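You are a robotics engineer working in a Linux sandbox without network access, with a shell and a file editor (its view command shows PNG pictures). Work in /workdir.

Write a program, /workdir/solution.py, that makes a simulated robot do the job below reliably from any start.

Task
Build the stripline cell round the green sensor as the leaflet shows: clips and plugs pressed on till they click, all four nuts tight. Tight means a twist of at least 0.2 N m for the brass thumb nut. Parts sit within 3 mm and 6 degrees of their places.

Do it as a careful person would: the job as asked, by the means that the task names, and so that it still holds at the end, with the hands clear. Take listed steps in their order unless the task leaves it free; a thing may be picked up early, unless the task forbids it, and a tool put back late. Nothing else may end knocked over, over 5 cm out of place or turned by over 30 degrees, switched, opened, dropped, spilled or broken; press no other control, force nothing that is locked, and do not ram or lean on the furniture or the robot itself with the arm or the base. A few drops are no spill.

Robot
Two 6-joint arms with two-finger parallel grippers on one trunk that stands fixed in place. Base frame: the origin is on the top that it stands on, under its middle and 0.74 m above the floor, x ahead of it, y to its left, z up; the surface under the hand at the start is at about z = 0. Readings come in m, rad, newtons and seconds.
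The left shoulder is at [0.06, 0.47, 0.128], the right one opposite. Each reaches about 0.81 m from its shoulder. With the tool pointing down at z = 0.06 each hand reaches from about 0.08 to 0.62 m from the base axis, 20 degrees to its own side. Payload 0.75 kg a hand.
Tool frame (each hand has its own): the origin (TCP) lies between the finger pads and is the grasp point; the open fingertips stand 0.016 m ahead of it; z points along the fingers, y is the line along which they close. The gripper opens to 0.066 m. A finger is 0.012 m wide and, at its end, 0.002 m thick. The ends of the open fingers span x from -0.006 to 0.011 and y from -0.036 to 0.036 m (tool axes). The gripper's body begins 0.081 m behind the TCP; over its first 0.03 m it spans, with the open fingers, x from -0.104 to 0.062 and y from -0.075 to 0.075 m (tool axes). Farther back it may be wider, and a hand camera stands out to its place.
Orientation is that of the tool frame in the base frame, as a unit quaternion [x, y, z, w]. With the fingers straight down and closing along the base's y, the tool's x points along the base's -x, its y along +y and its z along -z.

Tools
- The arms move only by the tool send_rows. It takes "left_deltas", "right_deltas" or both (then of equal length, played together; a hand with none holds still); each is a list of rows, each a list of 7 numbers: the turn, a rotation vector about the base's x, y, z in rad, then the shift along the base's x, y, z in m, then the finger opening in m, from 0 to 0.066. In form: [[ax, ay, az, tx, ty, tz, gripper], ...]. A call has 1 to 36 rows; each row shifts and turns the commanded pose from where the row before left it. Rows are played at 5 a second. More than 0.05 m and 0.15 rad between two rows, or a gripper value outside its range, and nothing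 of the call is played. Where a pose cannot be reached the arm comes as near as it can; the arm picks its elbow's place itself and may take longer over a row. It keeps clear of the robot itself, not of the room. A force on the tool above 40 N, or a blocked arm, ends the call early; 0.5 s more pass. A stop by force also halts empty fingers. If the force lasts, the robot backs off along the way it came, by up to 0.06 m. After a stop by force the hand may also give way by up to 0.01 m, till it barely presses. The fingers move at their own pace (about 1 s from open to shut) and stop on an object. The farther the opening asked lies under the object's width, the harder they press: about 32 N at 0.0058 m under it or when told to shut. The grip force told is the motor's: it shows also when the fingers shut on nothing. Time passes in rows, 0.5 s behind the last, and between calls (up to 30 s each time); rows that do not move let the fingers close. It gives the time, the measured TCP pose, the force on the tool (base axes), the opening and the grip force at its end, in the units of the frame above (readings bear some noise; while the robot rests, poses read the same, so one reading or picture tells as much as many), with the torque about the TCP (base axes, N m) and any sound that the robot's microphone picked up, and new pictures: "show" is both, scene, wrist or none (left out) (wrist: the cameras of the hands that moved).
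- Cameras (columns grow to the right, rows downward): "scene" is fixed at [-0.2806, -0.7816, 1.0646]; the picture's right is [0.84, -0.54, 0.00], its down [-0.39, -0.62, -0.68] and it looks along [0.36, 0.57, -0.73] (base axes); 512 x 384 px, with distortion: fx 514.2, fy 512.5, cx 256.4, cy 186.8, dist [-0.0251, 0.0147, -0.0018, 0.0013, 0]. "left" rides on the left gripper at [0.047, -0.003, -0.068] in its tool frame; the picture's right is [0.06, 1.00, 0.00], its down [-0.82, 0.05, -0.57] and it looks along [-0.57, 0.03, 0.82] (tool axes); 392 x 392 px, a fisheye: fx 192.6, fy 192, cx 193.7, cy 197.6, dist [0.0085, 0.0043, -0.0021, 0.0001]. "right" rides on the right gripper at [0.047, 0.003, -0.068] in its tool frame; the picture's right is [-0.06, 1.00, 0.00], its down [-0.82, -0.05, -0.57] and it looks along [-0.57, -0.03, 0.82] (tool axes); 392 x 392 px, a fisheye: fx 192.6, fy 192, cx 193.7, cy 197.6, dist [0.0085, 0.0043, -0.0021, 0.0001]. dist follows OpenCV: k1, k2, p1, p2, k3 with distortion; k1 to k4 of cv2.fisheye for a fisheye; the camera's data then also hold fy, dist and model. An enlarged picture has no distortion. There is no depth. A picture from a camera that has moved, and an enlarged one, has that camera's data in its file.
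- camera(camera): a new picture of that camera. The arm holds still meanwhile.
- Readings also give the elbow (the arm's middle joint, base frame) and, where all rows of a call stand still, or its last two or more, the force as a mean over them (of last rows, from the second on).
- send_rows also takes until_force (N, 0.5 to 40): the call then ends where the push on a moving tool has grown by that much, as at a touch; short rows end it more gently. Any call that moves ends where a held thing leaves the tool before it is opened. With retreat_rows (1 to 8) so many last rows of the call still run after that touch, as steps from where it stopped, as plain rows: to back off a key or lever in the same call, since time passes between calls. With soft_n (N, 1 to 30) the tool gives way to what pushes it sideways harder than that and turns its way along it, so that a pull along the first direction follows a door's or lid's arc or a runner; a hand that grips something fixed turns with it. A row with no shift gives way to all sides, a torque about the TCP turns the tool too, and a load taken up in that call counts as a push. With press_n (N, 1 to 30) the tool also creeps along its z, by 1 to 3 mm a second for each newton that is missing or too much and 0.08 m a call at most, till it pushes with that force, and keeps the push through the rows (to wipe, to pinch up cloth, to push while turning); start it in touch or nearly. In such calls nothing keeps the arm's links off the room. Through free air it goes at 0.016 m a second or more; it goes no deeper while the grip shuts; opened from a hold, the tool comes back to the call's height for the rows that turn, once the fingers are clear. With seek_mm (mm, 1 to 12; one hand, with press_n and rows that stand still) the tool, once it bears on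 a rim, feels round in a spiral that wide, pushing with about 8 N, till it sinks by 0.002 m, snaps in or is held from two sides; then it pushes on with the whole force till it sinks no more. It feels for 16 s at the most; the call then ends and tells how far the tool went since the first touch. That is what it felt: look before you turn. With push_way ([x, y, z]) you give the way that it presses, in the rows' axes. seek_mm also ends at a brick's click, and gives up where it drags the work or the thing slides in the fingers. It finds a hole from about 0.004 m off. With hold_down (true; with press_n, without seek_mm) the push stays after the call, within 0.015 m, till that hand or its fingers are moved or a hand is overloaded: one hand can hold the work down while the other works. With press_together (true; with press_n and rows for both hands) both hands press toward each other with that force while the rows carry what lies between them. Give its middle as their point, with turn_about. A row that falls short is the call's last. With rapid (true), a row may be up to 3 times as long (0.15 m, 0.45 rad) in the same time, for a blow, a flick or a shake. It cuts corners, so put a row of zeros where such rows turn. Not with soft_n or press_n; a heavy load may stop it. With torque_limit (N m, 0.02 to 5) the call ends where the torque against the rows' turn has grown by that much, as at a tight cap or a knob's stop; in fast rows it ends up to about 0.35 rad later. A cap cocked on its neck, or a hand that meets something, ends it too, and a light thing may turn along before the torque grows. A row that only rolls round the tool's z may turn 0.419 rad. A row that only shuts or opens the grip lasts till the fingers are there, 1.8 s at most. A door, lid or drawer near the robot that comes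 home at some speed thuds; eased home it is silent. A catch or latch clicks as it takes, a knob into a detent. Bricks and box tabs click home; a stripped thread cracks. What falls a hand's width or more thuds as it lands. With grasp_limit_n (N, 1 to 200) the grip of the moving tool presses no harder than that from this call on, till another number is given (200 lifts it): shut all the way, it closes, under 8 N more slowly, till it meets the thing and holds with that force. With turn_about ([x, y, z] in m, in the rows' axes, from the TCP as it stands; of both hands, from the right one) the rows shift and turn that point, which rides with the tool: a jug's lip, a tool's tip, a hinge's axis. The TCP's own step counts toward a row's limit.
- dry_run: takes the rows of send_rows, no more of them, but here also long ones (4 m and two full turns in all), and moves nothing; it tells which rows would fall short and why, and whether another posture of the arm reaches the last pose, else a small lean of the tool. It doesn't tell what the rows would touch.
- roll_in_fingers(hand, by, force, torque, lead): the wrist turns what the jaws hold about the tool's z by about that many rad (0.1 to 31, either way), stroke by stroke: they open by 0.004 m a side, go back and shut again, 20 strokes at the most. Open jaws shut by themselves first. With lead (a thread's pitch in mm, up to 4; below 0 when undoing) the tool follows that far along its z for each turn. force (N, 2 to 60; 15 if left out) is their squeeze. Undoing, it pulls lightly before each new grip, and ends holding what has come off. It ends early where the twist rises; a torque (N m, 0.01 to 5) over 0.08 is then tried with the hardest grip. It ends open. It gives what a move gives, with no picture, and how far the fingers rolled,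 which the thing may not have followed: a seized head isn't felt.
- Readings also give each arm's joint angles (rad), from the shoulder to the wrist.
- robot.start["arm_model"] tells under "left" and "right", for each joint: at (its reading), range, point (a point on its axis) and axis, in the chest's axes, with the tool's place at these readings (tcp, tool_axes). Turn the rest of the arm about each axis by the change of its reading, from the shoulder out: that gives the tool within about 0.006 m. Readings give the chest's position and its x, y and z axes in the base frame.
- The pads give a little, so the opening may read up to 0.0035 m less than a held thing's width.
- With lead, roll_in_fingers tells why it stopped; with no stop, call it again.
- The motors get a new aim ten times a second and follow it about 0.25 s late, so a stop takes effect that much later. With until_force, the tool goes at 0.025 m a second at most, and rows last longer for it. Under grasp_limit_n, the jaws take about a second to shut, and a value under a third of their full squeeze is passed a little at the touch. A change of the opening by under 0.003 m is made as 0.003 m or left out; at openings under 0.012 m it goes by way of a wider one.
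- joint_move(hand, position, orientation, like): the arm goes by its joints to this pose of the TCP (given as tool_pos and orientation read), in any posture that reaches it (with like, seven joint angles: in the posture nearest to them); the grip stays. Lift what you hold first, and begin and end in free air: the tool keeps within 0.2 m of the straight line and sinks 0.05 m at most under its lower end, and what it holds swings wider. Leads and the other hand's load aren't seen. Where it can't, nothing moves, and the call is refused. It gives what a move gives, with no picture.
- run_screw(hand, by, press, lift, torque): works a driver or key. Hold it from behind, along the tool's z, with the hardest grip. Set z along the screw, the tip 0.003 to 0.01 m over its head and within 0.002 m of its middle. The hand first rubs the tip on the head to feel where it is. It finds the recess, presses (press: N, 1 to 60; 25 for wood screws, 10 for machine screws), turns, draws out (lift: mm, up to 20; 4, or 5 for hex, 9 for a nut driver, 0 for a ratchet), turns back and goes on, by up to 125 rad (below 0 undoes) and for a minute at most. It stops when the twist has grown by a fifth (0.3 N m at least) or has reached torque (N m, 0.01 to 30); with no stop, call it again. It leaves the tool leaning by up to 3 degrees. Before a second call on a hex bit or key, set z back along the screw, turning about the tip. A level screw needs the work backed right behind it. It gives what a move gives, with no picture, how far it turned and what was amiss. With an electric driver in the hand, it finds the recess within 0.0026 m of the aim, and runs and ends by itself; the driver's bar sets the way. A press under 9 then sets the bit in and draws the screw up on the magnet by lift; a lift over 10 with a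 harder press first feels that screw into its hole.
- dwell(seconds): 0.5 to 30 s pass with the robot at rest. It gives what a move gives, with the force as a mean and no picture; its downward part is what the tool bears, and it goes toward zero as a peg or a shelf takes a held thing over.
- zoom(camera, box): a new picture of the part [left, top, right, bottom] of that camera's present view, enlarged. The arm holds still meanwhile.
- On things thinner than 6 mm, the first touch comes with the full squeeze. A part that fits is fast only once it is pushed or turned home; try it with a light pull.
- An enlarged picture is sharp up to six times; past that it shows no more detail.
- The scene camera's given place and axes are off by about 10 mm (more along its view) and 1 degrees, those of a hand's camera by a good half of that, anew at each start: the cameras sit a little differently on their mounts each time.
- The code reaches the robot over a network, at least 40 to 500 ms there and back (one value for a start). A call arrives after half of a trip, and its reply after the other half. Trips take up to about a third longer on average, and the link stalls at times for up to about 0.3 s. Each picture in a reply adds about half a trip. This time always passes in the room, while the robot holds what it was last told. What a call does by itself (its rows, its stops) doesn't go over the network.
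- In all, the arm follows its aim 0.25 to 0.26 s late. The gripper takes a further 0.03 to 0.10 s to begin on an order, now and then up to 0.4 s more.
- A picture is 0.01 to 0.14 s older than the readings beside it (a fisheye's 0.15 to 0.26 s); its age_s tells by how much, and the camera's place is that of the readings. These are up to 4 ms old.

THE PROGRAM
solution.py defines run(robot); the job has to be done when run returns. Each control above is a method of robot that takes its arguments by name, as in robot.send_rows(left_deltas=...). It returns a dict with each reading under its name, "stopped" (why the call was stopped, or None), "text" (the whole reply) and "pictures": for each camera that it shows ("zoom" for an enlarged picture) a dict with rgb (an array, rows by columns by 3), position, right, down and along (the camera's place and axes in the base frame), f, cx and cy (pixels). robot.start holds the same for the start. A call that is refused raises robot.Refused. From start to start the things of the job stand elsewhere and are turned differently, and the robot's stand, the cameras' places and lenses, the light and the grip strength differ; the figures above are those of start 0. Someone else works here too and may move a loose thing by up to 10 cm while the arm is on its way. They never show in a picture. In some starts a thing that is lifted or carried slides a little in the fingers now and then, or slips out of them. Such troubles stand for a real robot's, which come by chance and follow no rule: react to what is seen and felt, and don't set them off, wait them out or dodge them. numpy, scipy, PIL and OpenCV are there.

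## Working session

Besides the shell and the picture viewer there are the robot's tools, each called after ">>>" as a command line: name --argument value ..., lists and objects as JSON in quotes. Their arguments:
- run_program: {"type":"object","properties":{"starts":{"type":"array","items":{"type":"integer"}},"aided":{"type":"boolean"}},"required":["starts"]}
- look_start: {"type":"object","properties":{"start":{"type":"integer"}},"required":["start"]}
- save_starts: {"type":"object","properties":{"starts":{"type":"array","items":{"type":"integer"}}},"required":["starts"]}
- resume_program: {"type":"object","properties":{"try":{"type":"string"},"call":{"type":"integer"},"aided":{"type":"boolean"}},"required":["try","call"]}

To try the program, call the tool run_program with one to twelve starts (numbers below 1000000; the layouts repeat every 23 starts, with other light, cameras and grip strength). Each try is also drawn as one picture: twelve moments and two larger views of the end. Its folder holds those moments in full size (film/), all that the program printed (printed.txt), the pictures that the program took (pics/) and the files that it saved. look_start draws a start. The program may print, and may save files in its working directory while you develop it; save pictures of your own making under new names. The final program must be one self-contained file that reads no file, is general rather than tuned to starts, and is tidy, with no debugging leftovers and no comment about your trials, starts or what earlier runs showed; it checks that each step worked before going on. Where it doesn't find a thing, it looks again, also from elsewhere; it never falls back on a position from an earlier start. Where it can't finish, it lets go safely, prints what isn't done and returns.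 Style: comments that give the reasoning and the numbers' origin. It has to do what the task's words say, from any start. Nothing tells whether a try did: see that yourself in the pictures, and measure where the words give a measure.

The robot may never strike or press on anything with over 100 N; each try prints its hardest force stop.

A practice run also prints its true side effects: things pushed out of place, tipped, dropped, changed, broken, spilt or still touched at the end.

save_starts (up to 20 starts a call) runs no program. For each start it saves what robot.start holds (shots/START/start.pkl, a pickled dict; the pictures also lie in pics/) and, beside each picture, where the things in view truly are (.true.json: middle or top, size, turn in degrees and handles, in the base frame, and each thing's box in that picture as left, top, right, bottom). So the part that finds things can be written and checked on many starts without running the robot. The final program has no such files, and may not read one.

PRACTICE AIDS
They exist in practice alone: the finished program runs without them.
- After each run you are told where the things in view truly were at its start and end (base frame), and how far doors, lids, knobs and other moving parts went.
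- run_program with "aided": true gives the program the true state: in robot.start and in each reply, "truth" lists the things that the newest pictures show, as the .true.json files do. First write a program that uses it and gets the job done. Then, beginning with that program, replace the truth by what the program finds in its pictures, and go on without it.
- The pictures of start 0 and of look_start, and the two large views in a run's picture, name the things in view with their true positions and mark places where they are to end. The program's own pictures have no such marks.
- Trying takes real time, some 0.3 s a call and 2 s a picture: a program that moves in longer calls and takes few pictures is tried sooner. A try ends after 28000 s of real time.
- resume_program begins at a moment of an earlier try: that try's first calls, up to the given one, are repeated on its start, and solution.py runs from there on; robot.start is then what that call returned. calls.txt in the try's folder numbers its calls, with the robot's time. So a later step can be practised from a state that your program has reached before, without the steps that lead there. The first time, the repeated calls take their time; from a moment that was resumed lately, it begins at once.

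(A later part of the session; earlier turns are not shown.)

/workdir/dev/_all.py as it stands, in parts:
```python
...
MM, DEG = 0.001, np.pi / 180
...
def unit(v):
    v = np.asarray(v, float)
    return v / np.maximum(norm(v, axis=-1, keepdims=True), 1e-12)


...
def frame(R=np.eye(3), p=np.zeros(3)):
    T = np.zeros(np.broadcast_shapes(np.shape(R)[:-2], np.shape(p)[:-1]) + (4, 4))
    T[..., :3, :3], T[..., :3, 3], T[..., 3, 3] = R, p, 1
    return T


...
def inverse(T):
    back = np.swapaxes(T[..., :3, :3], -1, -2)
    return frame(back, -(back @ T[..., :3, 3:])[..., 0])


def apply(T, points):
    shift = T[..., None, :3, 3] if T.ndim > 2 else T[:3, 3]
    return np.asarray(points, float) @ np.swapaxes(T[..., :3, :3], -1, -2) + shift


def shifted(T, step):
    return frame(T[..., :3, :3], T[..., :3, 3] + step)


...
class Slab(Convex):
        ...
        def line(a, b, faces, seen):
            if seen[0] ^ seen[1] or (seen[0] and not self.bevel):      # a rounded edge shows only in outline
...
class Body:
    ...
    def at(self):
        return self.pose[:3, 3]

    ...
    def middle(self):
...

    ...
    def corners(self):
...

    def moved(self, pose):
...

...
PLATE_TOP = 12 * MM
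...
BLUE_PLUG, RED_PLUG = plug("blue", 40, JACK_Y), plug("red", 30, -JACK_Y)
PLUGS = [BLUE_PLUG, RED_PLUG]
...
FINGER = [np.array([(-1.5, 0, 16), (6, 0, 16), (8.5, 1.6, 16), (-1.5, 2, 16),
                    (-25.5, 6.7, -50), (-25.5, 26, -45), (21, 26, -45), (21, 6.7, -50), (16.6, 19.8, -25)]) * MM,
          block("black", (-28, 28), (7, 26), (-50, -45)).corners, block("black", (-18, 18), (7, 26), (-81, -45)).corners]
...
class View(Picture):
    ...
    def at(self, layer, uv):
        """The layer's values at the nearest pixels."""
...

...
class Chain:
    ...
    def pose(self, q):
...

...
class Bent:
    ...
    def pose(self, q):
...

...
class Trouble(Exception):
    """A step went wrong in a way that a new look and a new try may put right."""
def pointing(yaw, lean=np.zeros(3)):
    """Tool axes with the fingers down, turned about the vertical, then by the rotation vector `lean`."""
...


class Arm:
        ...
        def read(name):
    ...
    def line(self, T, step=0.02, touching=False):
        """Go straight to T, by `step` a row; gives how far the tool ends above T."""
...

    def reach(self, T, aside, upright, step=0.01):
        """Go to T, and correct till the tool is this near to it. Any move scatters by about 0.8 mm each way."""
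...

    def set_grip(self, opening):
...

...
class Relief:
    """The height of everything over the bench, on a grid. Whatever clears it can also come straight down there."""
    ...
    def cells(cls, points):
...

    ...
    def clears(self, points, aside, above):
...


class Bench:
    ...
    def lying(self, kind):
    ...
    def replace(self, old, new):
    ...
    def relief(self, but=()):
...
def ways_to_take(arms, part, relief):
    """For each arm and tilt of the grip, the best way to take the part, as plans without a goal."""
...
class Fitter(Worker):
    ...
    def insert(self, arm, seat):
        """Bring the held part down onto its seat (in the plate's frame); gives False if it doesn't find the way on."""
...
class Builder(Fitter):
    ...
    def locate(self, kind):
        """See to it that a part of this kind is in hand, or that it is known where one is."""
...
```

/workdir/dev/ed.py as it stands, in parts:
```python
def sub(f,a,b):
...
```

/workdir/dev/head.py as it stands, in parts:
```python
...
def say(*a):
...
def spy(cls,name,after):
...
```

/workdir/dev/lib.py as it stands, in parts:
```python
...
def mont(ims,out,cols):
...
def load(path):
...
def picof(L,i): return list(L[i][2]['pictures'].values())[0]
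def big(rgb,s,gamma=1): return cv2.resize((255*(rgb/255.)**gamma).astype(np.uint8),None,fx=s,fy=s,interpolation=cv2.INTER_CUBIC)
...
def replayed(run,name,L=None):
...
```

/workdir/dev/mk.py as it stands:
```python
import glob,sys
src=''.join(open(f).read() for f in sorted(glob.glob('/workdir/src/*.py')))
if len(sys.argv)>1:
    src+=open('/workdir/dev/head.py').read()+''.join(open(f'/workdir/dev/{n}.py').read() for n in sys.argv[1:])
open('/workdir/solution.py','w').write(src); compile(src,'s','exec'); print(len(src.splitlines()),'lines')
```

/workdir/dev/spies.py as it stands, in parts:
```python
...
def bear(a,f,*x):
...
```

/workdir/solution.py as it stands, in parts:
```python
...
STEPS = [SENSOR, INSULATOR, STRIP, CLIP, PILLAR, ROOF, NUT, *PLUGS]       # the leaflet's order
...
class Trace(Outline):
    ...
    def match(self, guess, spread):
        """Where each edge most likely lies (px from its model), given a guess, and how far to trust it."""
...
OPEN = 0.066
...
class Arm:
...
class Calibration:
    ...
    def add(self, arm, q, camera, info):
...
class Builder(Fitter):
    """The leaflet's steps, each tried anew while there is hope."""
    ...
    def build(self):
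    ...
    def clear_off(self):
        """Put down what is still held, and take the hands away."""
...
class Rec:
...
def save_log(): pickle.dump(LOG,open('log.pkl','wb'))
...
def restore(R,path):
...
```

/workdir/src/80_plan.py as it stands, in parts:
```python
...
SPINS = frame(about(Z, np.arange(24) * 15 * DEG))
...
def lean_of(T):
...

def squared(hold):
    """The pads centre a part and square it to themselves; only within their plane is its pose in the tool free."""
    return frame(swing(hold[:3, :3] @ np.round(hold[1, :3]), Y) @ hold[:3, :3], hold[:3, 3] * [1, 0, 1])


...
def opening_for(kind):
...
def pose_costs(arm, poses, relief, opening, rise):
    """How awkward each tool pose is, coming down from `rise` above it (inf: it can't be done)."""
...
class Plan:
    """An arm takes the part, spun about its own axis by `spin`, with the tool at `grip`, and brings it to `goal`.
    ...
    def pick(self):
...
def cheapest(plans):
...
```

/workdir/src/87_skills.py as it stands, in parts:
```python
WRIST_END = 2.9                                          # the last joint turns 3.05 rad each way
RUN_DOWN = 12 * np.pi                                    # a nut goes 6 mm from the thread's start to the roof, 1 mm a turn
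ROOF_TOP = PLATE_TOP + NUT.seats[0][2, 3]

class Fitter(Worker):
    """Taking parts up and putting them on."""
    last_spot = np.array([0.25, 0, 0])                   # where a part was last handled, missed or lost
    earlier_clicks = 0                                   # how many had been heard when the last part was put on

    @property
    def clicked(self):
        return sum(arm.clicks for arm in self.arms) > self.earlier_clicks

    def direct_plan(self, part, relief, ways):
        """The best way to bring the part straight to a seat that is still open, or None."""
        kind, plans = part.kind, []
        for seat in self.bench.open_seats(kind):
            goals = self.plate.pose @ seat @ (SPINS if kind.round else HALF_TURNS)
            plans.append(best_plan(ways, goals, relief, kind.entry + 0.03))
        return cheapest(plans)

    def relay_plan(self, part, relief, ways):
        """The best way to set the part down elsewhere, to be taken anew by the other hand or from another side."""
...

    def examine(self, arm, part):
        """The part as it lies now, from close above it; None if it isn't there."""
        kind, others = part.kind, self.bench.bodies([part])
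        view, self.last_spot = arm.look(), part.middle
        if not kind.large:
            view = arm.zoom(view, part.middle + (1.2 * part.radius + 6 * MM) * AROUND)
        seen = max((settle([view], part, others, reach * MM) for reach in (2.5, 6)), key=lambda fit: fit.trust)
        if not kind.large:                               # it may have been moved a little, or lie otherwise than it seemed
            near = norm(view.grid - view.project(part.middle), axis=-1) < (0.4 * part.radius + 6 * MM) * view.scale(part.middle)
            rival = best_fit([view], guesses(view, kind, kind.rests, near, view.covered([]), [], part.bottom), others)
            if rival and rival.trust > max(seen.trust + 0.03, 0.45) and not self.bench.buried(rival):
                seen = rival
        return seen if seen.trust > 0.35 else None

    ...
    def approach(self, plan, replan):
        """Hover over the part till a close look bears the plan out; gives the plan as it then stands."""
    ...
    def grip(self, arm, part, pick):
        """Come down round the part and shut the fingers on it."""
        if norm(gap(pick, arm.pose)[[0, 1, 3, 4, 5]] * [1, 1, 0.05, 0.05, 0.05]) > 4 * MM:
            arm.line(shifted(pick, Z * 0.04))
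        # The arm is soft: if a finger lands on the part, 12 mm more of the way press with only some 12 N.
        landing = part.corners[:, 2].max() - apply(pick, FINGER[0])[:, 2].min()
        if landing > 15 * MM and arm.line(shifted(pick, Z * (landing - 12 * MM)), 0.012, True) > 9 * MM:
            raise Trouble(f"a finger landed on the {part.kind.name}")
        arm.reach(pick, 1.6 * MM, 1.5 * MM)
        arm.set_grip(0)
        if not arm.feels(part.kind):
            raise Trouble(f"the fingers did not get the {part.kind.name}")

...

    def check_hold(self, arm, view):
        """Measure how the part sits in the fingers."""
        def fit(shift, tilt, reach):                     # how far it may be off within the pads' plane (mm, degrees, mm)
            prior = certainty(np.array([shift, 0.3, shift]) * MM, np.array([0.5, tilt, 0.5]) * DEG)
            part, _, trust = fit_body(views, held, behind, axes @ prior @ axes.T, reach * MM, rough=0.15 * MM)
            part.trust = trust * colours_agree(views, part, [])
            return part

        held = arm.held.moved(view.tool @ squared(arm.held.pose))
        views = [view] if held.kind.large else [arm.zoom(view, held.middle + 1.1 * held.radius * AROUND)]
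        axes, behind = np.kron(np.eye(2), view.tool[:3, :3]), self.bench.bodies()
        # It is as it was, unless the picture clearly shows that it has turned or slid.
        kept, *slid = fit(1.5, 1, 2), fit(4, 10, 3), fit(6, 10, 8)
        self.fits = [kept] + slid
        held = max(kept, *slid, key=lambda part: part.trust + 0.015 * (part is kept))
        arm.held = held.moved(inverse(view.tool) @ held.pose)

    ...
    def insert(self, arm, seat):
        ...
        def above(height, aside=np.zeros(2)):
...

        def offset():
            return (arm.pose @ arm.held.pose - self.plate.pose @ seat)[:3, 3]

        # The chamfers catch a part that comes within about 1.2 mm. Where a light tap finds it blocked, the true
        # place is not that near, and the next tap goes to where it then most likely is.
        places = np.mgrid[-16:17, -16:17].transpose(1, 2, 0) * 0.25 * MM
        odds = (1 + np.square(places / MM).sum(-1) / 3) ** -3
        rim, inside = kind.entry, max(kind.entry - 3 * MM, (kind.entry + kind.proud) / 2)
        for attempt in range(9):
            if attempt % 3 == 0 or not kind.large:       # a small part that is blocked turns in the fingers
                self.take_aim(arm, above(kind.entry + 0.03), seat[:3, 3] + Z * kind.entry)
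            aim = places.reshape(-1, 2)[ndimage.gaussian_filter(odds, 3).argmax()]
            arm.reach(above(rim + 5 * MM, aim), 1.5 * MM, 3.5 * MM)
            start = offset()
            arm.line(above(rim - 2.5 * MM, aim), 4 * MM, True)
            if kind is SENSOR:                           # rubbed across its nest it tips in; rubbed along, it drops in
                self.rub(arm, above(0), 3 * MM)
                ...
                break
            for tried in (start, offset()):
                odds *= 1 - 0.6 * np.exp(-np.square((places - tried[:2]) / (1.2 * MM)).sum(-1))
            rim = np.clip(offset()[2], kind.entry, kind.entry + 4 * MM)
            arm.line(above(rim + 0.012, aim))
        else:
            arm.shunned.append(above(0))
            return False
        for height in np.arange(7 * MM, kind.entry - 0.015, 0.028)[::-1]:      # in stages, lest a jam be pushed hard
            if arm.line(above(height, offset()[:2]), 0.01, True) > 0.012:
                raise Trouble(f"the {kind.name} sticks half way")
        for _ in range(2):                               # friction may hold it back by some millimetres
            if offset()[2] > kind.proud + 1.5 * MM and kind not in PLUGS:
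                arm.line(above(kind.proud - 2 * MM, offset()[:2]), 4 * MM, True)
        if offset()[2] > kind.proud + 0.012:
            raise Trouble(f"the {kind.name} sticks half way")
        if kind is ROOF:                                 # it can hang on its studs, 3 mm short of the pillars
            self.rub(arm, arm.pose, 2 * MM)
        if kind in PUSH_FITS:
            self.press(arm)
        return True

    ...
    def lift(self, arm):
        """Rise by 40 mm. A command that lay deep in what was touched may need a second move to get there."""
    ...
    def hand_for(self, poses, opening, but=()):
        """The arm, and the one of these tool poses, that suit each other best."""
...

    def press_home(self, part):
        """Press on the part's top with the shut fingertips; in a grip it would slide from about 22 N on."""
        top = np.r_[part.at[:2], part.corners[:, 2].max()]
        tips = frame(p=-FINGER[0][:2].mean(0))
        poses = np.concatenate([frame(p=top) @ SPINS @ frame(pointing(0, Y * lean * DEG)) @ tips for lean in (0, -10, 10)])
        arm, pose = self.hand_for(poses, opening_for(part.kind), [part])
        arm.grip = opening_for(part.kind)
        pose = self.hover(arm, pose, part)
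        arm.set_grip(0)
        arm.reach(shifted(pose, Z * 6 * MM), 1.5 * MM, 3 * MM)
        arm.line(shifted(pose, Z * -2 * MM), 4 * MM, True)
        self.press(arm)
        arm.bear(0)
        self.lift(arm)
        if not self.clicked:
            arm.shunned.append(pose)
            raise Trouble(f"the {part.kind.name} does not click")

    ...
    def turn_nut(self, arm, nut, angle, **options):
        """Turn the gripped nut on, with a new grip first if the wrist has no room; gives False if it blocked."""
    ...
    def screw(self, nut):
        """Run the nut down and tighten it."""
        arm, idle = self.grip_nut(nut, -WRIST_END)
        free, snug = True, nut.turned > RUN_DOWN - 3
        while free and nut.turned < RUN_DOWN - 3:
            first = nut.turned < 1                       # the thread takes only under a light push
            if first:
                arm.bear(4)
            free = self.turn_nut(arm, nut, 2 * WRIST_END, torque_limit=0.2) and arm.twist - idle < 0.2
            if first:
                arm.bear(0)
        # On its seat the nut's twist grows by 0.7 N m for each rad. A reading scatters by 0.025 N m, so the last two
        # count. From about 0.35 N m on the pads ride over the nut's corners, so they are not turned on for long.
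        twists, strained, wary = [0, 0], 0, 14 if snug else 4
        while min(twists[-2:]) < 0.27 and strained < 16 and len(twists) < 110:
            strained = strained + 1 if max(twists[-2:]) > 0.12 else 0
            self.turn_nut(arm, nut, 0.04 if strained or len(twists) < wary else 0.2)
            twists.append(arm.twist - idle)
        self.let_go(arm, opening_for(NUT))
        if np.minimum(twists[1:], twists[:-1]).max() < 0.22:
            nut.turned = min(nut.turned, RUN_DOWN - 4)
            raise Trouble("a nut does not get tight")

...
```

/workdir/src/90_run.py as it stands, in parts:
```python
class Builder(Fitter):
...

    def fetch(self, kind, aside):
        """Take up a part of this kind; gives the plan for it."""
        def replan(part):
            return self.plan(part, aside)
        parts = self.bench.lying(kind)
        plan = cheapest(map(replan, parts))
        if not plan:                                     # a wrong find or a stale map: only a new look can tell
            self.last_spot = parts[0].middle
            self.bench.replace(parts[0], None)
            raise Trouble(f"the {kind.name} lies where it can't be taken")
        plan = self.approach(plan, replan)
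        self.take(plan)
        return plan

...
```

```bash
cd /workdir && python dev/brief.py 045_start7 045_start8 | grep -v '^$' | grep -v "can't be taken\|hunt blue" | cut -c1-330 | head -90
```

```text
== 045_start7
   [43] missing [] weak []
43 sensor0 85s/114: s.72 take(r 0.4 2/0) h 5bbbbb s.71
67 insulator0 151s/160: s.77 take(l 0.5 10/10) h 42 6 1 s.60[5.4, -2.0, -0.5]
95 insulator1 190s/192: s.76 take(l 0.9 20/20) h 42 12 2 2 s.61
118 strip0 221s/225: s.76 take(l 0.3 3/0) h P[0.0, 0.5, 0.1]0.78/[0.0] 12b 7 7 s.78[1.7, -0.4, 6.3] s.76 take(l 0.3 5/0) h P[0.3, 0.1, 0.0]0.77/[0.0] 9 1 s.77
162 clip0 295s/298: s.62 take(l 0.3 0/0) h 6 2 <snap> B17
180 clip1 323s/336: s.72 take(l 1.1 20/20) h 10bb h 8b 2 B17 B29 s.72 s.68 <snap> B17
225 pillar0 392s/412: s.66 take(l 0.3 0/0) h 83 74 35 6 -3 s.48
248 pillar1 422s/447: s.62 take(l 0.3 0/0) h 84 76
!! Trouble: the pillar sticks half way
265 pillar1 445s/472: h 85b 76
!! Trouble: the pillar sticks half way
275 pillar1 457s/488: h 86b 67 38 10 1 s.60
291 pillar2 474s/518: s.74 take(l 0.7 10/10) h 86b 68 40 10 1 s.51
316 pillar3 506s/553: s.70 take(l 0.9 20/20) h 87b 73(-1,4) 46 10 2 1 s.48
343 roof0 542s/591: s.78 take(r 0.1 0/0) H[0.3, -0.1, 5.0, -0.8]0.72 12 5 5bbbbb s.74
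370 nut0 586s/650: s.64 take(r 0.1 0/0) h 10b s.66
389 nut1 611s/684: s.65 take(r 0.0 0/0) h 8 s.63
407 nut2 635s/711: s.61 take(r 0.2 0/0) h P[-0.7, -0.3, -0.2]0.78/[0.48] 12b s.60
429 nut3 664s/741: s.64 take(r 0.3 10/10) h 12b s.65 s.59
   [519] screw [ 0.34 -0.07] 0.0 38.77 14 14 16 11 [2]15 [2]13 [1]13 [1]14 [1]15 [1]10 17 10 *12 *11 *12 *14 *14 *10 *9 *14 *13 *12 *14 *15 *13 *13 *14 *18 *19 *20 *32 34 36 37 42 44
 s.57
   [565] screw [ 0.23 -0.07] 0.0 38.9 8 8 9 11 [3]11 [3]16 [2]15 [2]15 [2]13 [2]9 [2]-31STOP 28 42 44
 s.58
   [612] screw [0.23 0.03] 0.0 39.05 10 14 13 11 [2]13 [-1]13 [-2]10 [-1]13 [-1]16 [-2]15 [-2]-25STOP 35 37 17 26 26 13
!! Trouble: the nut has left the fingers
 s.61
   [686] screw [0.33 0.03] 0.0 38.93 8 12 11 4 [4]13 [4]8 [4]9 [4]9 [4]12 [4]7 16 15 *9 *12 *12 *12 *10 *14 *15 *15 *16 *13 *16 *13 *12 *12 *16 *8 *8 *8 *12 *27 29 31 37 43
 s.61
   [712] screw [ 0.34 -0.07] 38.77 39.04 10 10 12 13 15 13 9 25 32 39 48
 s.57
   [739] screw [ 0.22 -0.08] 38.9 39.32 17 9 7 12 32 30 19 20 19 14 10 24 32 53 53
 s.57
   [763] screw [0.22 0.03] 39.05 39.42 12 16 13 9 30 26 21 20 13 9 18 29 43 54
763 blue0 1211s/1810: s.83 s.81 take(r to [0.13 0.11]3.1 20/20) h s.69 take(l 2.2 40/50) <thud | stopped in row 16 (le>
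!! Trouble: the left arm stopped: stopped in row 16 (left hand): the held thing left the tool; the commanded pose is now the measured one
793 blue0 1277s/1859:
801 blue0 1292s/1870:
809 blue0 1303s/1878:
817 blue0 1313s/1887:
825 blue0 1324s/1895:
833 blue0 1334s/1904:
840 blue0 1344s/1912:
!! Not done: blue plug, red plug
== 045_start8
   [43] missing [] weak [('pillar', 0.5), ('pillar', 0.45), ('pillar', 0.43)]
43 sensor0 80s/115: s.72 take(r 0.4 0/0) h 3bbbbb s.62
67 insulator0 145s/158: s.73 take(l 0.3 0/0) h 44b 8 1 s.67
94 insulator1 180s/188: s.76 take(r 0.7 20/20) h 40 6 1 s.62
117 strip0 213s/218: s.78 take(l 1.1 2/0) h P[0.0, 0.3, 0.2]0.79/[0.0] 9 2 3 s.77
135 clip0 244s/250: s.59 take(l 0.3 0/0) h P[-0.3, -1.0, 0.2]0.76/[0.47] 11b 3 <snap> B17
153 clip1 269s/280: s.72[-4.6, -3.2, -7.3] s.68 take(l 1.1 20/20) H[-0.0, 0.4, -1.8, -5.4]0.73 12bb h 5 2 B17 <snap> B29 <pop> s.71 s.65 <snap> B17
203 pillar0 352s/365: s.60 take(l 0.3 0/0) h 86b 71 36 8 2 2 s.57
230 pillar1 384s/402: s.63 take(l 0.4 10/10) h 88bb h 89bb h 89bb h 88bb h 88bb h 82 76
!! Trouble: the pillar sticks half way
296 pillar1 458s/508: h 85 73 38 11 2 2 s.74
312 pillar2 475s/536: s.58 take(l 0.7 20/20) h 88bb h 85b 66 41 13 4 4 s.66
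350 pillar3 521s/594: s.53 s.75 take(l 1.1 20/20) h 86b 72(1,4) 38 10 8 8 s.53
380 roof0 560s/644: s.76 take(r 0.1 0/0) h 11 2bbbbb s.70
404 nut0 599s/689: s.61 take(r 0.1 0/0) h 13bb h 10 6 s.60
433 nut1 632s/733: s.63 take(r 0.1 0/0) h 10b s.61
452 nut2 656s/765: s.61 take(r 0.1 0/0) h 13b s.61
473 nut3 682s/792: s.60 take(r 0.4 10/10) h P[-0.3, -0.8, 0.0]0.77/[0.0] 12b s.64 s.61
   [542] screw [ 0.35 -0.07] 0.0 38.63 11 8 10 12 [1]13 [-0]18 [-0]13 [-0]14 [-0]15 [-0]13 [0]-28STOP 43 50
 s.63
   [609] screw [ 0.24 -0.07] 0.0 38.01 10 13 14 11 [2]13 [1]15 [1]14 [-0]11 [-0]18 [-1]12 16 13 *15 *17 *12 *16 *12 *16 *16 *14 *16 *15 *14 *13 *16 *15 *29 31 34 39 38 43 42
 s.62
   [646] screw [0.24 0.03] 0.0 13.07 12 11 14 10 [0]10 [-3]20 [-3]-32STOP 30 30 36 31 39 17 23 *24 46 51
 s.59 s.61 s.59 s.73bbbbb s.60
   [782] screw [0.34 0.03] 0.0 38.81 11 11 14 9 [3]15 [1]14 [1]14 [0]13 [-1]14 [-2]18 15 16 *13 *14 *14 *14 *15 *16 *15 *16 *15 *14 *12 *17 *18 *18 *11 *19 *23 *38 28 25 15 14 *37 43 43
 s.59
   [839] screw [0.22 0.03] 7.28 38.31 11 9 12 12 [1]8 [-1]14 [-2]15 [-2]26 [-2]27 27 14 15 *17 *14 *15 *18 *21 *12 *13 *23 26 22 24 27 29 32 37 42 38 49 48
 s.63
   [860] screw [ 0.23 -0.07] 32.22 37.85 13 8 10 13 [0]-40STOP 31 44 46
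 s.60
   [879] screw [ 0.34 -0.07] 32.84 38.61 11 11 11 15 [-0]-31STOP 53 61
 s.61
   [897] screw [ 0.23 -0.07] 37.85 37.91 12 12 14 9 53 60
 s.63
   [916] screw [0.23 0.03] 38.31 38.49 14 11 15 12 4 19 33 42 45
 s.62
   [943] screw [0.34 0.04] 38.81 39.11 12 9 8 12 23 26 21 7 22 34 41 45
943 blue0 1439s/2285: s.78 take(l to [0.16 0.12]2.7 0/0) h s.75 take(l 2.3 50/40) h 8bb H[-1.0, 0.1, -1.1, -4.0]0.57 8bb h 8bb h 8bb h 8bb h 9bb h 8bb <snap> B17
1036 red0 1560s/2522: s.73 take(r 2.2 40/50) h 8b <snap> B17
!! The cell is built.
```

```bash
cd /workdir && python dev/shw.py 045_start7 776 808 4 300
```

```text
9
```

View /workdir/tmp/m.png

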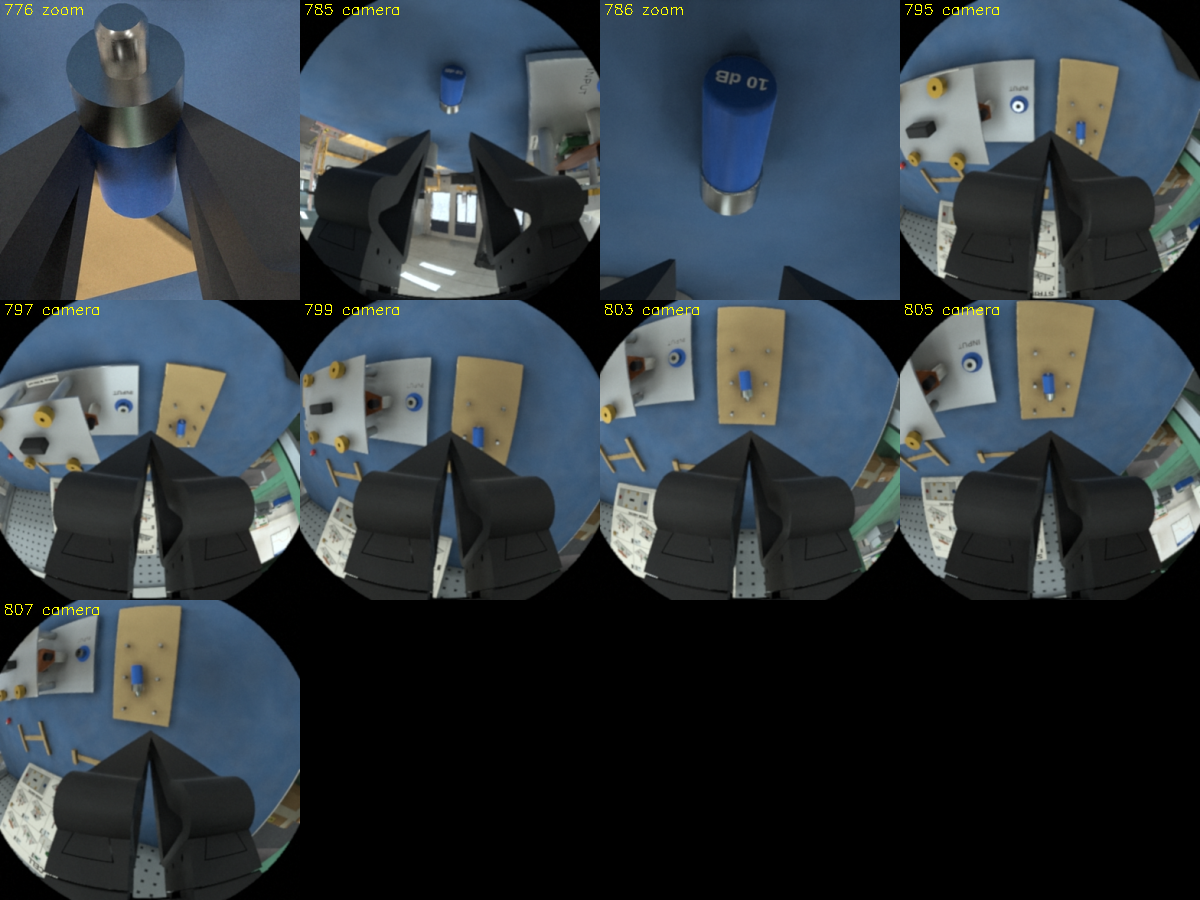

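```bash
cd /workdir
cat > dev/t50.py <<'EOF'
import sys; sys.path.insert(0,'dev')
from lib import *
L=load('045_start7'); W=replayed('045_start7','blue0',L)
W.locate(BLUE_PLUG); p=W.bench.lying(BLUE_PLUG)[0]; print(p.middle,p.bottom,p.pose[:3,2],[b.at for b in W.bench.pegs])
r=W.bench.relief([p]); (i0,j0),(i1,j1)=Relief.cells(p.middle+np.outer([-1,1],[0.09]*3))
h=r.heights[i0:i1,j0:j1]; im=cv2.resize(cv2.applyColorMap(np.uint8(np.clip(h/0.04,0,1)*255),cv2.COLORMAP_TURBO)[...,::-1],None,fx=4,fy=4,interpolation=0).copy()
for c in Relief.cells(apply(p.pose,p.kind.points)): cv2.circle(im,(int((c[1]-j0)*4+2),int((c[0]-i0)*4+2)),1,(255,255,255),-1)
v=picof(L,807)['rgb']; mont([im,big(v[60:190,120:250],3)],'tmp/m.png',2)
print(len(ways_to_take(W.arms,p,r))); pickle.dump((p.pose,r.heights),open('tmp/r.pkl','wb'))
EOF
python dev/t50.py; sed -n '/^\[78[6-9]\]/,/^\[793\]/p' runs/045_start7/printed.txt | cut -c1-200; sed -n '787,793p' runs/045_start7/calls.txt | cut -c1-200
```

```text
[0.3268 0.2288 0.0178] 0.008314976394861156 [-0.9902 -0.1386  0.0156] [array([0.3763, 0.2575, 0.0099]), array([0.3755, 0.2065, 0.0103]), array([0.3224, 0.207 , 0.0094]), array([0.3213, 0.259 , 0.0092])]
0
[786]   seen blue plug l [ 1.6  1.3  2.  -1.   0.5] 0.69 L 1.8
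[786] take blue plug l direct 2.16 40 50 [0.141, 0.121, 0.011]
[792]     heard: thud | stopped in row 16 (left hand): the held thing left the tool; the commanded pose is now the measured one
[792]   plate [0. 0. 0.] [0.78 0.78 0.78] trim [0. 0. 0. 0. 0. 0.] None
Trouble: the left arm stopped: stopped in row 16 (left hand): the held thing left the tool; the commanded pose is now the measured one
[792] TROUBLE above
[793] CP blue0 1277 1859
787 1266.6 s send_rows
788 1267.7 s send_rows
789 1268.8 s send_rows
790 1269.9 s send_rows
791 1271.5 s send_rows
792 1276.0 s send_rows
793 1277.1 s send_rows
```

View /workdir/tmp/m.png

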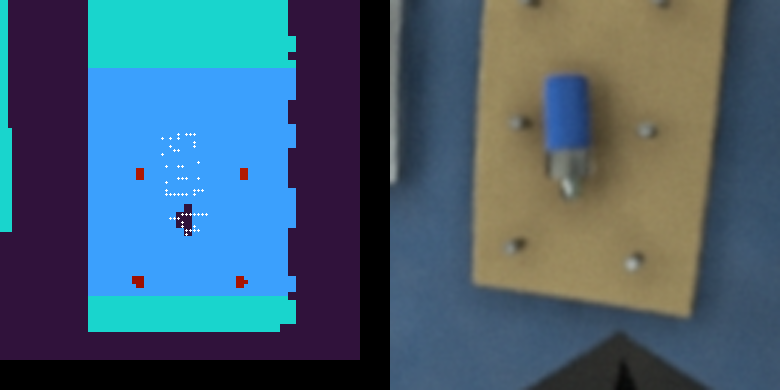

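```bash
cd /workdir && cat > tmp/e.py <<'EOF'
import sys; sys.path.insert(0,'dev')
from ed import *
f='src/87_skills.py'
sub(f,'''        rim, inside = kind.entry, max(kind.entry - 3 * MM, (kind.entry + kind.proud) / 2)
''','''        # Heights read about 1.5 mm high, and a plug's pin goes in by only 3.8 mm before it has to be pressed.
        rim, inside = kind.entry, kind.entry - (0.5 if kind in PLUGS else 3) * MM
''')
s=open(f).read()
a=s.index("        for height in np.arange(7 * MM, kind.entry - 0.015"); b=s.index("        if offset()[2] > kind.proud + 0.012:")
s=s[:a]+'''        # Down in stages, lest a jam be pushed hard. A part jams while it is not far on, or is pushed sideways.
        nudges = [0 * X, X, -X, Y, -Y]
        while offset()[2] > kind.proud + 1.5 * MM and kind not in PLUGS and nudges:
            height = offset()[2]
            stage = 0.012 if height > kind.entry - 0.02 else 0.026
            arm.line(above(max(height - stage, kind.proud - 2 * MM), offset()[:2]), 7 * MM, True)
            if offset()[2] < kind.proud + 3.5 * MM:
                break
            if offset()[2] > height - 2.5 * MM:
                arm.bear(9, nudges.pop(0) * 1.5 * MM)
'''+s[b:]
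a=s.index("    def press_home("); b=s.index("        arm, pose = self.hand_for(poses, opening_for(part.kind), [part])")
s=s[:a]+'''    def press_home(self, part):
        """Press on the part's top with the shut fingertips; in a grip it would slide from about 22 N on."""
        poses = fingertips_at(np.r_[part.at[:2], part.top], (0, -10, 10))
'''+s[b:]
s=s.replace('''    def examine(self, arm, part):''','''    def sweep_plan(self, part):
        """How the shut fingertips can push a part that no grip gets round to a place where one does, or None."""
        relief, plans = self.bench.relief([part]), []
        for way, length in itertools.product(SPINS[::2, :3, 0], (0.018, 0.036)):
            steps = np.outer(np.linspace(0, length, 5), way)
            stops = shifted(part.pose, steps)
            behind = part.middle + way * (((part.corners - part.middle) @ way).min() - SWEEP_GAP)
            behind[2] = max(relief.top(behind + steps, 6 * MM).max() + 1.5 * MM, part.bottom + 5 * MM)
            if behind[2] > part.top - 2 * MM or not relief.clears(apply(stops[2:], part.kind.points), 0, -5 * MM).all():
                continue
            poses = fingertips_at(behind, (0, -20, 20, -40, 40))
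            for onward, arm in itertools.product(ways_to_take(self.arms, part.moved(stops[-1]), relief)[:1], self.arms):
                costs = np.max([pose_costs(arm, shifted(poses, step), relief, 0, 0.04) for step in steps[::2]], 0)
                if np.isfinite(costs.min()):
                    plan = Plan(costs.min() + onward.cost + 20 * length, arm, part, frame(), frame(), stops[-1])
                    plan.grip = inverse(plan.start) @ poses[costs.argmin()]
                    plans.append(plan)
        return cheapest(plans)

    def examine(self, arm, part):''')
s=s.replace('''    def check_hold(self, arm, view):''','''    def sweep(self, plan):
        """Come down behind the part with shut fingers, and push it to the plan's goal."""
        arm, way = plan.arm, (plan.goal - plan.part.pose)[:3, 3]
        arm.set_grip(0)
        arm.line(shifted(plan.pick, Z * 0.04))
        arm.reach(plan.pick, 2 * MM, 1.5 * MM)
        arm.line(shifted(plan.pick, way + unit(way) * (SWEEP_GAP - 4 * MM)), 4 * MM, True)
        self.bench.replace(plan.part, plan.part.moved(plan.goal))
        self.lift(arm)

    def check_hold(self, arm, view):''')
s=s.replace("landing = part.corners[:, 2].max() - apply","landing = part.top - apply")
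s=s.replace('''ROOF_TOP = PLATE_TOP''','''SWEEP_GAP = 8 * MM                                       # how far behind a part the fingertips come down to push it
ROOF_TOP = PLATE_TOP''')
open(f,'w').write(s)
sub(f,'''            free = self.turn_nut(arm, nut, 2 * WRIST_END, torque_limit=0.2) and arm.twist - idle < 0.2
''','''            stroke = min(2 * WRIST_END, RUN_DOWN - 2.5 - nut.turned)
            free = self.turn_nut(arm, nut, stroke, torque_limit=0.2) and arm.twist - idle < 0.2
''')
sub('src/70_find.py','''    @property
    def rest(self):''','''    @property
    def top(self):
        return self.corners[:, 2].max()

    @property
    def rest(self):''')
sub('src/80_plan.py','''def squared(hold):''','''def fingertips_at(point, leans):
    """Tool poses with the shut fingertips at this point, leaning by these angles (degrees) to all sides."""
    tips = frame(p=-FINGER[0][:2].mean(0))
    return np.concatenate([frame(p=point) @ SPINS @ frame(pointing(0, Y * lean * DEG)) @ tips for lean in leans])


def squared(hold):''')
f='src/90_run.py'
sub(f,'''        parts = self.bench.lying(kind)
        plan = cheapest(map(replan, parts))
        if not plan:                                     # a wrong find or a stale map: only a new look can tell
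            self.last_spot = parts[0].middle
            self.bench.replace(parts[0], None)
            raise Trouble(f"the {kind.name} lies where it can't be taken")
        plan = self.approach(plan, replan)
''','''        plan = cheapest(map(replan, self.bench.lying(kind)))
        if not plan:
            self.dislodge(self.bench.lying(kind)[0])
            plan = cheapest(map(replan, self.bench.lying(kind)))
        if not plan:
            raise Trouble(f"the {kind.name} lies where it can't be taken")
        plan = self.approach(plan, replan)
''')
sub(f,'''    def fetch(self, kind, aside):''','''    def dislodge(self, part):
        """Push a part out from where no grip gets round it."""
        plan = self.sweep_plan(part)
        if not plan:                                     # a wrong find or a stale map: only a new look can tell
            self.last_spot = part.middle
            self.bench.replace(part, None)
            raise Trouble(f"the {part.kind.name} lies out of reach")
        self.sweep(self.approach(plan, self.sweep_plan))

    def fetch(self, kind, aside):''')
EOF
python tmp/e.py && cat >> dev/spies.py <<'EOF'
spy(Fitter,'sweep',lambda r,W,p:say('sweep',p.part.kind.name,p.arm.side[0],p.part.middle.round(3).tolist(),(p.goal-p.part.pose)[:2,3]/MM,p.cost,round(lean_of(p.pick)/DEG),p.arm.force))
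EOF
cat > dev/t50.py <<'EOF'
import sys,time; sys.path.insert(0,'dev')
from lib import *
L=load('045_start7'); W=replayed('045_start7','blue0',L)
W.locate(BLUE_PLUG); p=W.bench.lying(BLUE_PLUG)[0]; t=time.time()
s=W.sweep_plan(p); print(time.time()-t,s.cost,s.arm.side,(s.goal-p.pose)[:3,3],s.pick[:3,3],lean_of(s.pick)/DEG)
EOF
python dev/t50.py
```

```text
0.786139726638794 0.996155293226287 left [0.018 0.    0.   ] [0.296  0.2288 0.0293] 1.2074182697257333e-06
```

```bash
cd /workdir && cat > dev/res.py <<'EOF'
# python dev/res.py RUN CPNAME [extra dev files]: builds a solution.py that goes on from that checkpoint; prints the call to resume at
import sys,os,re,subprocess
run,name=sys.argv[1:3]
call=[re.match(r'\[(\d+)\]',l)[1] for l in open(f'/workdir/runs/{run}/printed.txt') if f'] CP {name} ' in l][-1]
open('/workdir/dev/_res.py','w').write(f'''
def run(robot):
    R=Rec(robot)
    try:
        W=restore(R,'/workdir/runs/{run}/cp_{name}.pkl')
        del STEPS[:len(W.done)]; W.done=[]; type(W).take_stock=lambda s:None
        try: W.build(); print('The cell is built.')
        except W.troubles: print('Not done')
        W.clear_off()
    finally: save_log()
''')
subprocess.run(['python','dev/mk.py','spies',*sys.argv[3:],'_res']); print(run,call)
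EOF
cat > dev/butter.py <<'EOF'
# stress test: the first carry of some parts is cut short and the fingers open
import random
RND=random.Random(); DROPPED=set()
_follow=Arm.follow
def follow(a,path,rest=1,touching=False):
    key=a.held and (a.held.kind.name,FITS[0])
    if a.held and len(path)>9 and key not in DROPPED and not touching:
        DROPPED.add(key)
        if RND.random()<DROP_RATE:
            _follow(a,path[:RND.randint(2,len(path))],0)
            say('DROP',a.held.kind.name,(a.pose@a.held.pose)[:3,3].round(3).tolist())
            a.set_grip(min(a.width+0.008,OPEN)); a.set_grip(0)
            raise Trouble('dropped')
    return _follow(a,path,rest,touching)
Arm.follow=follow
FITS=[0]; DROP_RATE=0.6
_fill=Builder.fill
def fill(W,k,n): FITS[0]=n; return _fill(W,k,n)
Builder.fill=fill
EOF
python dev/res.py 045_start7 blue0
```

```text
2469 lines
045_start7 840
```

>>> resume_program --try "045_start7" --call 840

```text
start 7: the program ran to its end; ended at 1474 s after 83 calls; force stops 0; side effects: none; picture: runs/046_start7/film.png
truly, at the start (base frame, m): pillar middle [0.378, 0.256, 0.044], turned 180.0 degrees; pillar middle [0.378, 0.204, 0.044], turned 180.0 degrees; pillar middle [0.326, 0.256, 0.044], turned 180.0 degrees; pillar middle [0.326, 0.204, 0.044], turned 180.0 degrees; white insulator middle [0.112, 0.222, 0.017], turned -40.0 degrees; white insulator middle [0.157, 0.246, 0.017], turned 151.0 degrees; green sensor middle [0.55, -0.274, 0.009], turned 158.0 degrees; copper strip middle [0.509, 0.123, 0.013], turned -92.0 degrees; cell roof middle [0.492, -0.117, 0.026], turned -81.0 degrees; brass thumb nut middle [0.033, -0.246, 0.009], turned -169.0 degrees; brass thumb nut middle [0.472, -0.361, 0.009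], turned 147.0 degrees; brass thumb nut middle [0.257, -0.422, 0.009], turned 98.0 degrees; brass thumb nut middle [0.121, -0.096, 0.009], turned -100.0 degrees; contact clip middle [0.439, 0.31, 0.008], turned -3.0 degrees; contact clip middle [0.207, 0.306, 0.008], turned 45.0 degrees; blue attenuator middle [0.115, -0.304, 0.009], turned 41.0 degrees
truly, at the end (base frame, m): pillar middle [0.224, 0.028, 0.048], turned 167.0 degrees; pillar middle [0.337, 0.029, 0.048], turned -119.0 degrees; pillar middle [0.338, -0.074, 0.048], turned -159.0 degrees; pillar middle [0.226, -0.077, 0.048], turned -126.0 degrees; white insulator middle [0.28, 0.066, 0.029], turned 21.0 degrees; white insulator middle [0.283, -0.114, 0.029], turned -12.0 degrees; copper strip middle [0.281, -0.023, 0.047], turned -89.0 degrees; cell roof middle [0.281, -0.024, 0.097], turned -89.0 degrees; brass thumb nut middle [0.224, 0.027, 0.095], turned -139.0 degrees; brass thumb nut middle [0.338, -0.074, 0.095], turned 138.0 degrees; brass thumb nut middle [0.336, 0.029, 0.095], turned 125.0 degrees; brass thumb nut middle [0.226, -0.077, 0.095], turned -110.0 degrees; contact clip middle [0.28, 0.066, 0.056], turned -5.0 degrees; contact clip middle [0.283, -0.114, 0.056], turned -110.0 degrees; blue attenuator middle [0.279, 0.117, 0.04], turned -62.0 degrees; red load middle [0.284, -0.164, 0.035], turned -96.0 degrees
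[840] CP blue0 1344 1849
[846] hunt blue plug [([0.327, 0.229, 0.018], 'L', 0.77)]
[849]   seen blue plug l [ 0.4  0.9  1.3  0.5 -3.3] 0.73 L 9.06
[852]   seen blue plug l [ 0.5  0.2  0.2  0.1 -0.3] 0.68 L 9.02
[855]   seen blue plug l [-0.1 -0.2 -0.1 -0.   0. ] 0.73 L 8.96
[862] sweep blue plug l [0.328, 0.23, 0.018] [18.  0.] 0.95 0 [-1.1 -0.2 -5.6]
[865]   seen blue plug l [ 2.2 -3.4 -1.3  0.4 -1.5] 0.76 L 6.56
[865] take blue plug l to [0.16 0.12] 2.53 0 0 [0.348, 0.225, 0.017]
[873]   held [ 1.2  0.3 -2.5 -0.2] [0.73, 0.73, 0.74] w 15.6
[882]   seen blue plug l [  -1.7    5.6    2.1 -180.    -0.3] 0.74 L 1.88
[882] take blue plug l direct 2.13 40 50 [0.138, 0.126, 0.011]
[891]   held [ 0.3  0.3 -0.2 -1.7] [0.5, 0.53, 0.53] w 15.3
[892]   plate [ 0.6 -0.1 -0.1] [0.73 0.73 0.73] trim [ 0.4 -0.7  0.   0.2 -0.1 -0. ] 0.74
[895]     at [ 0.7 -0.9 10.9] [0.  2.6 9.8]
[896]     bear 7 [-0.5  0.3 -2.6] [ 0.2 -0.5  8.3] [ 3.  -3.8  4.9]
[897]     bear 7 [-0.2  0.4 -0.7] [-0.  -0.   7.5] [ 1.7 -4.2  6.3]
[898]     heard: snap
[898]     bear 17 [ 0.   2.8 -5.9] [0.2 3.4 1.3] [ 3.2 -4.3 11.5]
[901] CP red0 1433 1958
[905]   seen red plug r [ 0.9  2.1  1.1 -0.5 -0.4] 0.8 L 3.06
[905] take red plug r direct 2.1 40 50 [0.449, -0.298, 0.012]
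[914]   held [-1.3  0.2  1.5 -2.9] [0.67, 0.79, 0.8] w 15.6
[915]   plate [0.5 0.3 0.2] [0.74 0.74 0.74] trim [-0.3 -0.2 -0.1 -0.   0.1 -0.1] 0.59
[918]     at [0.2 0.3 7.7] [-5.3 -4.   6.5]
[919]     heard: snap
[919]     bear 17 [ 0.2 -1.5 -6.4] [ 0.5 -1.7  0.9] [ 2.8  3.5 15.1]
The cell is built.
```

```bash
cd /workdir && python dev/mk.py spies noscrew butter
```

```text
2479 lines
```

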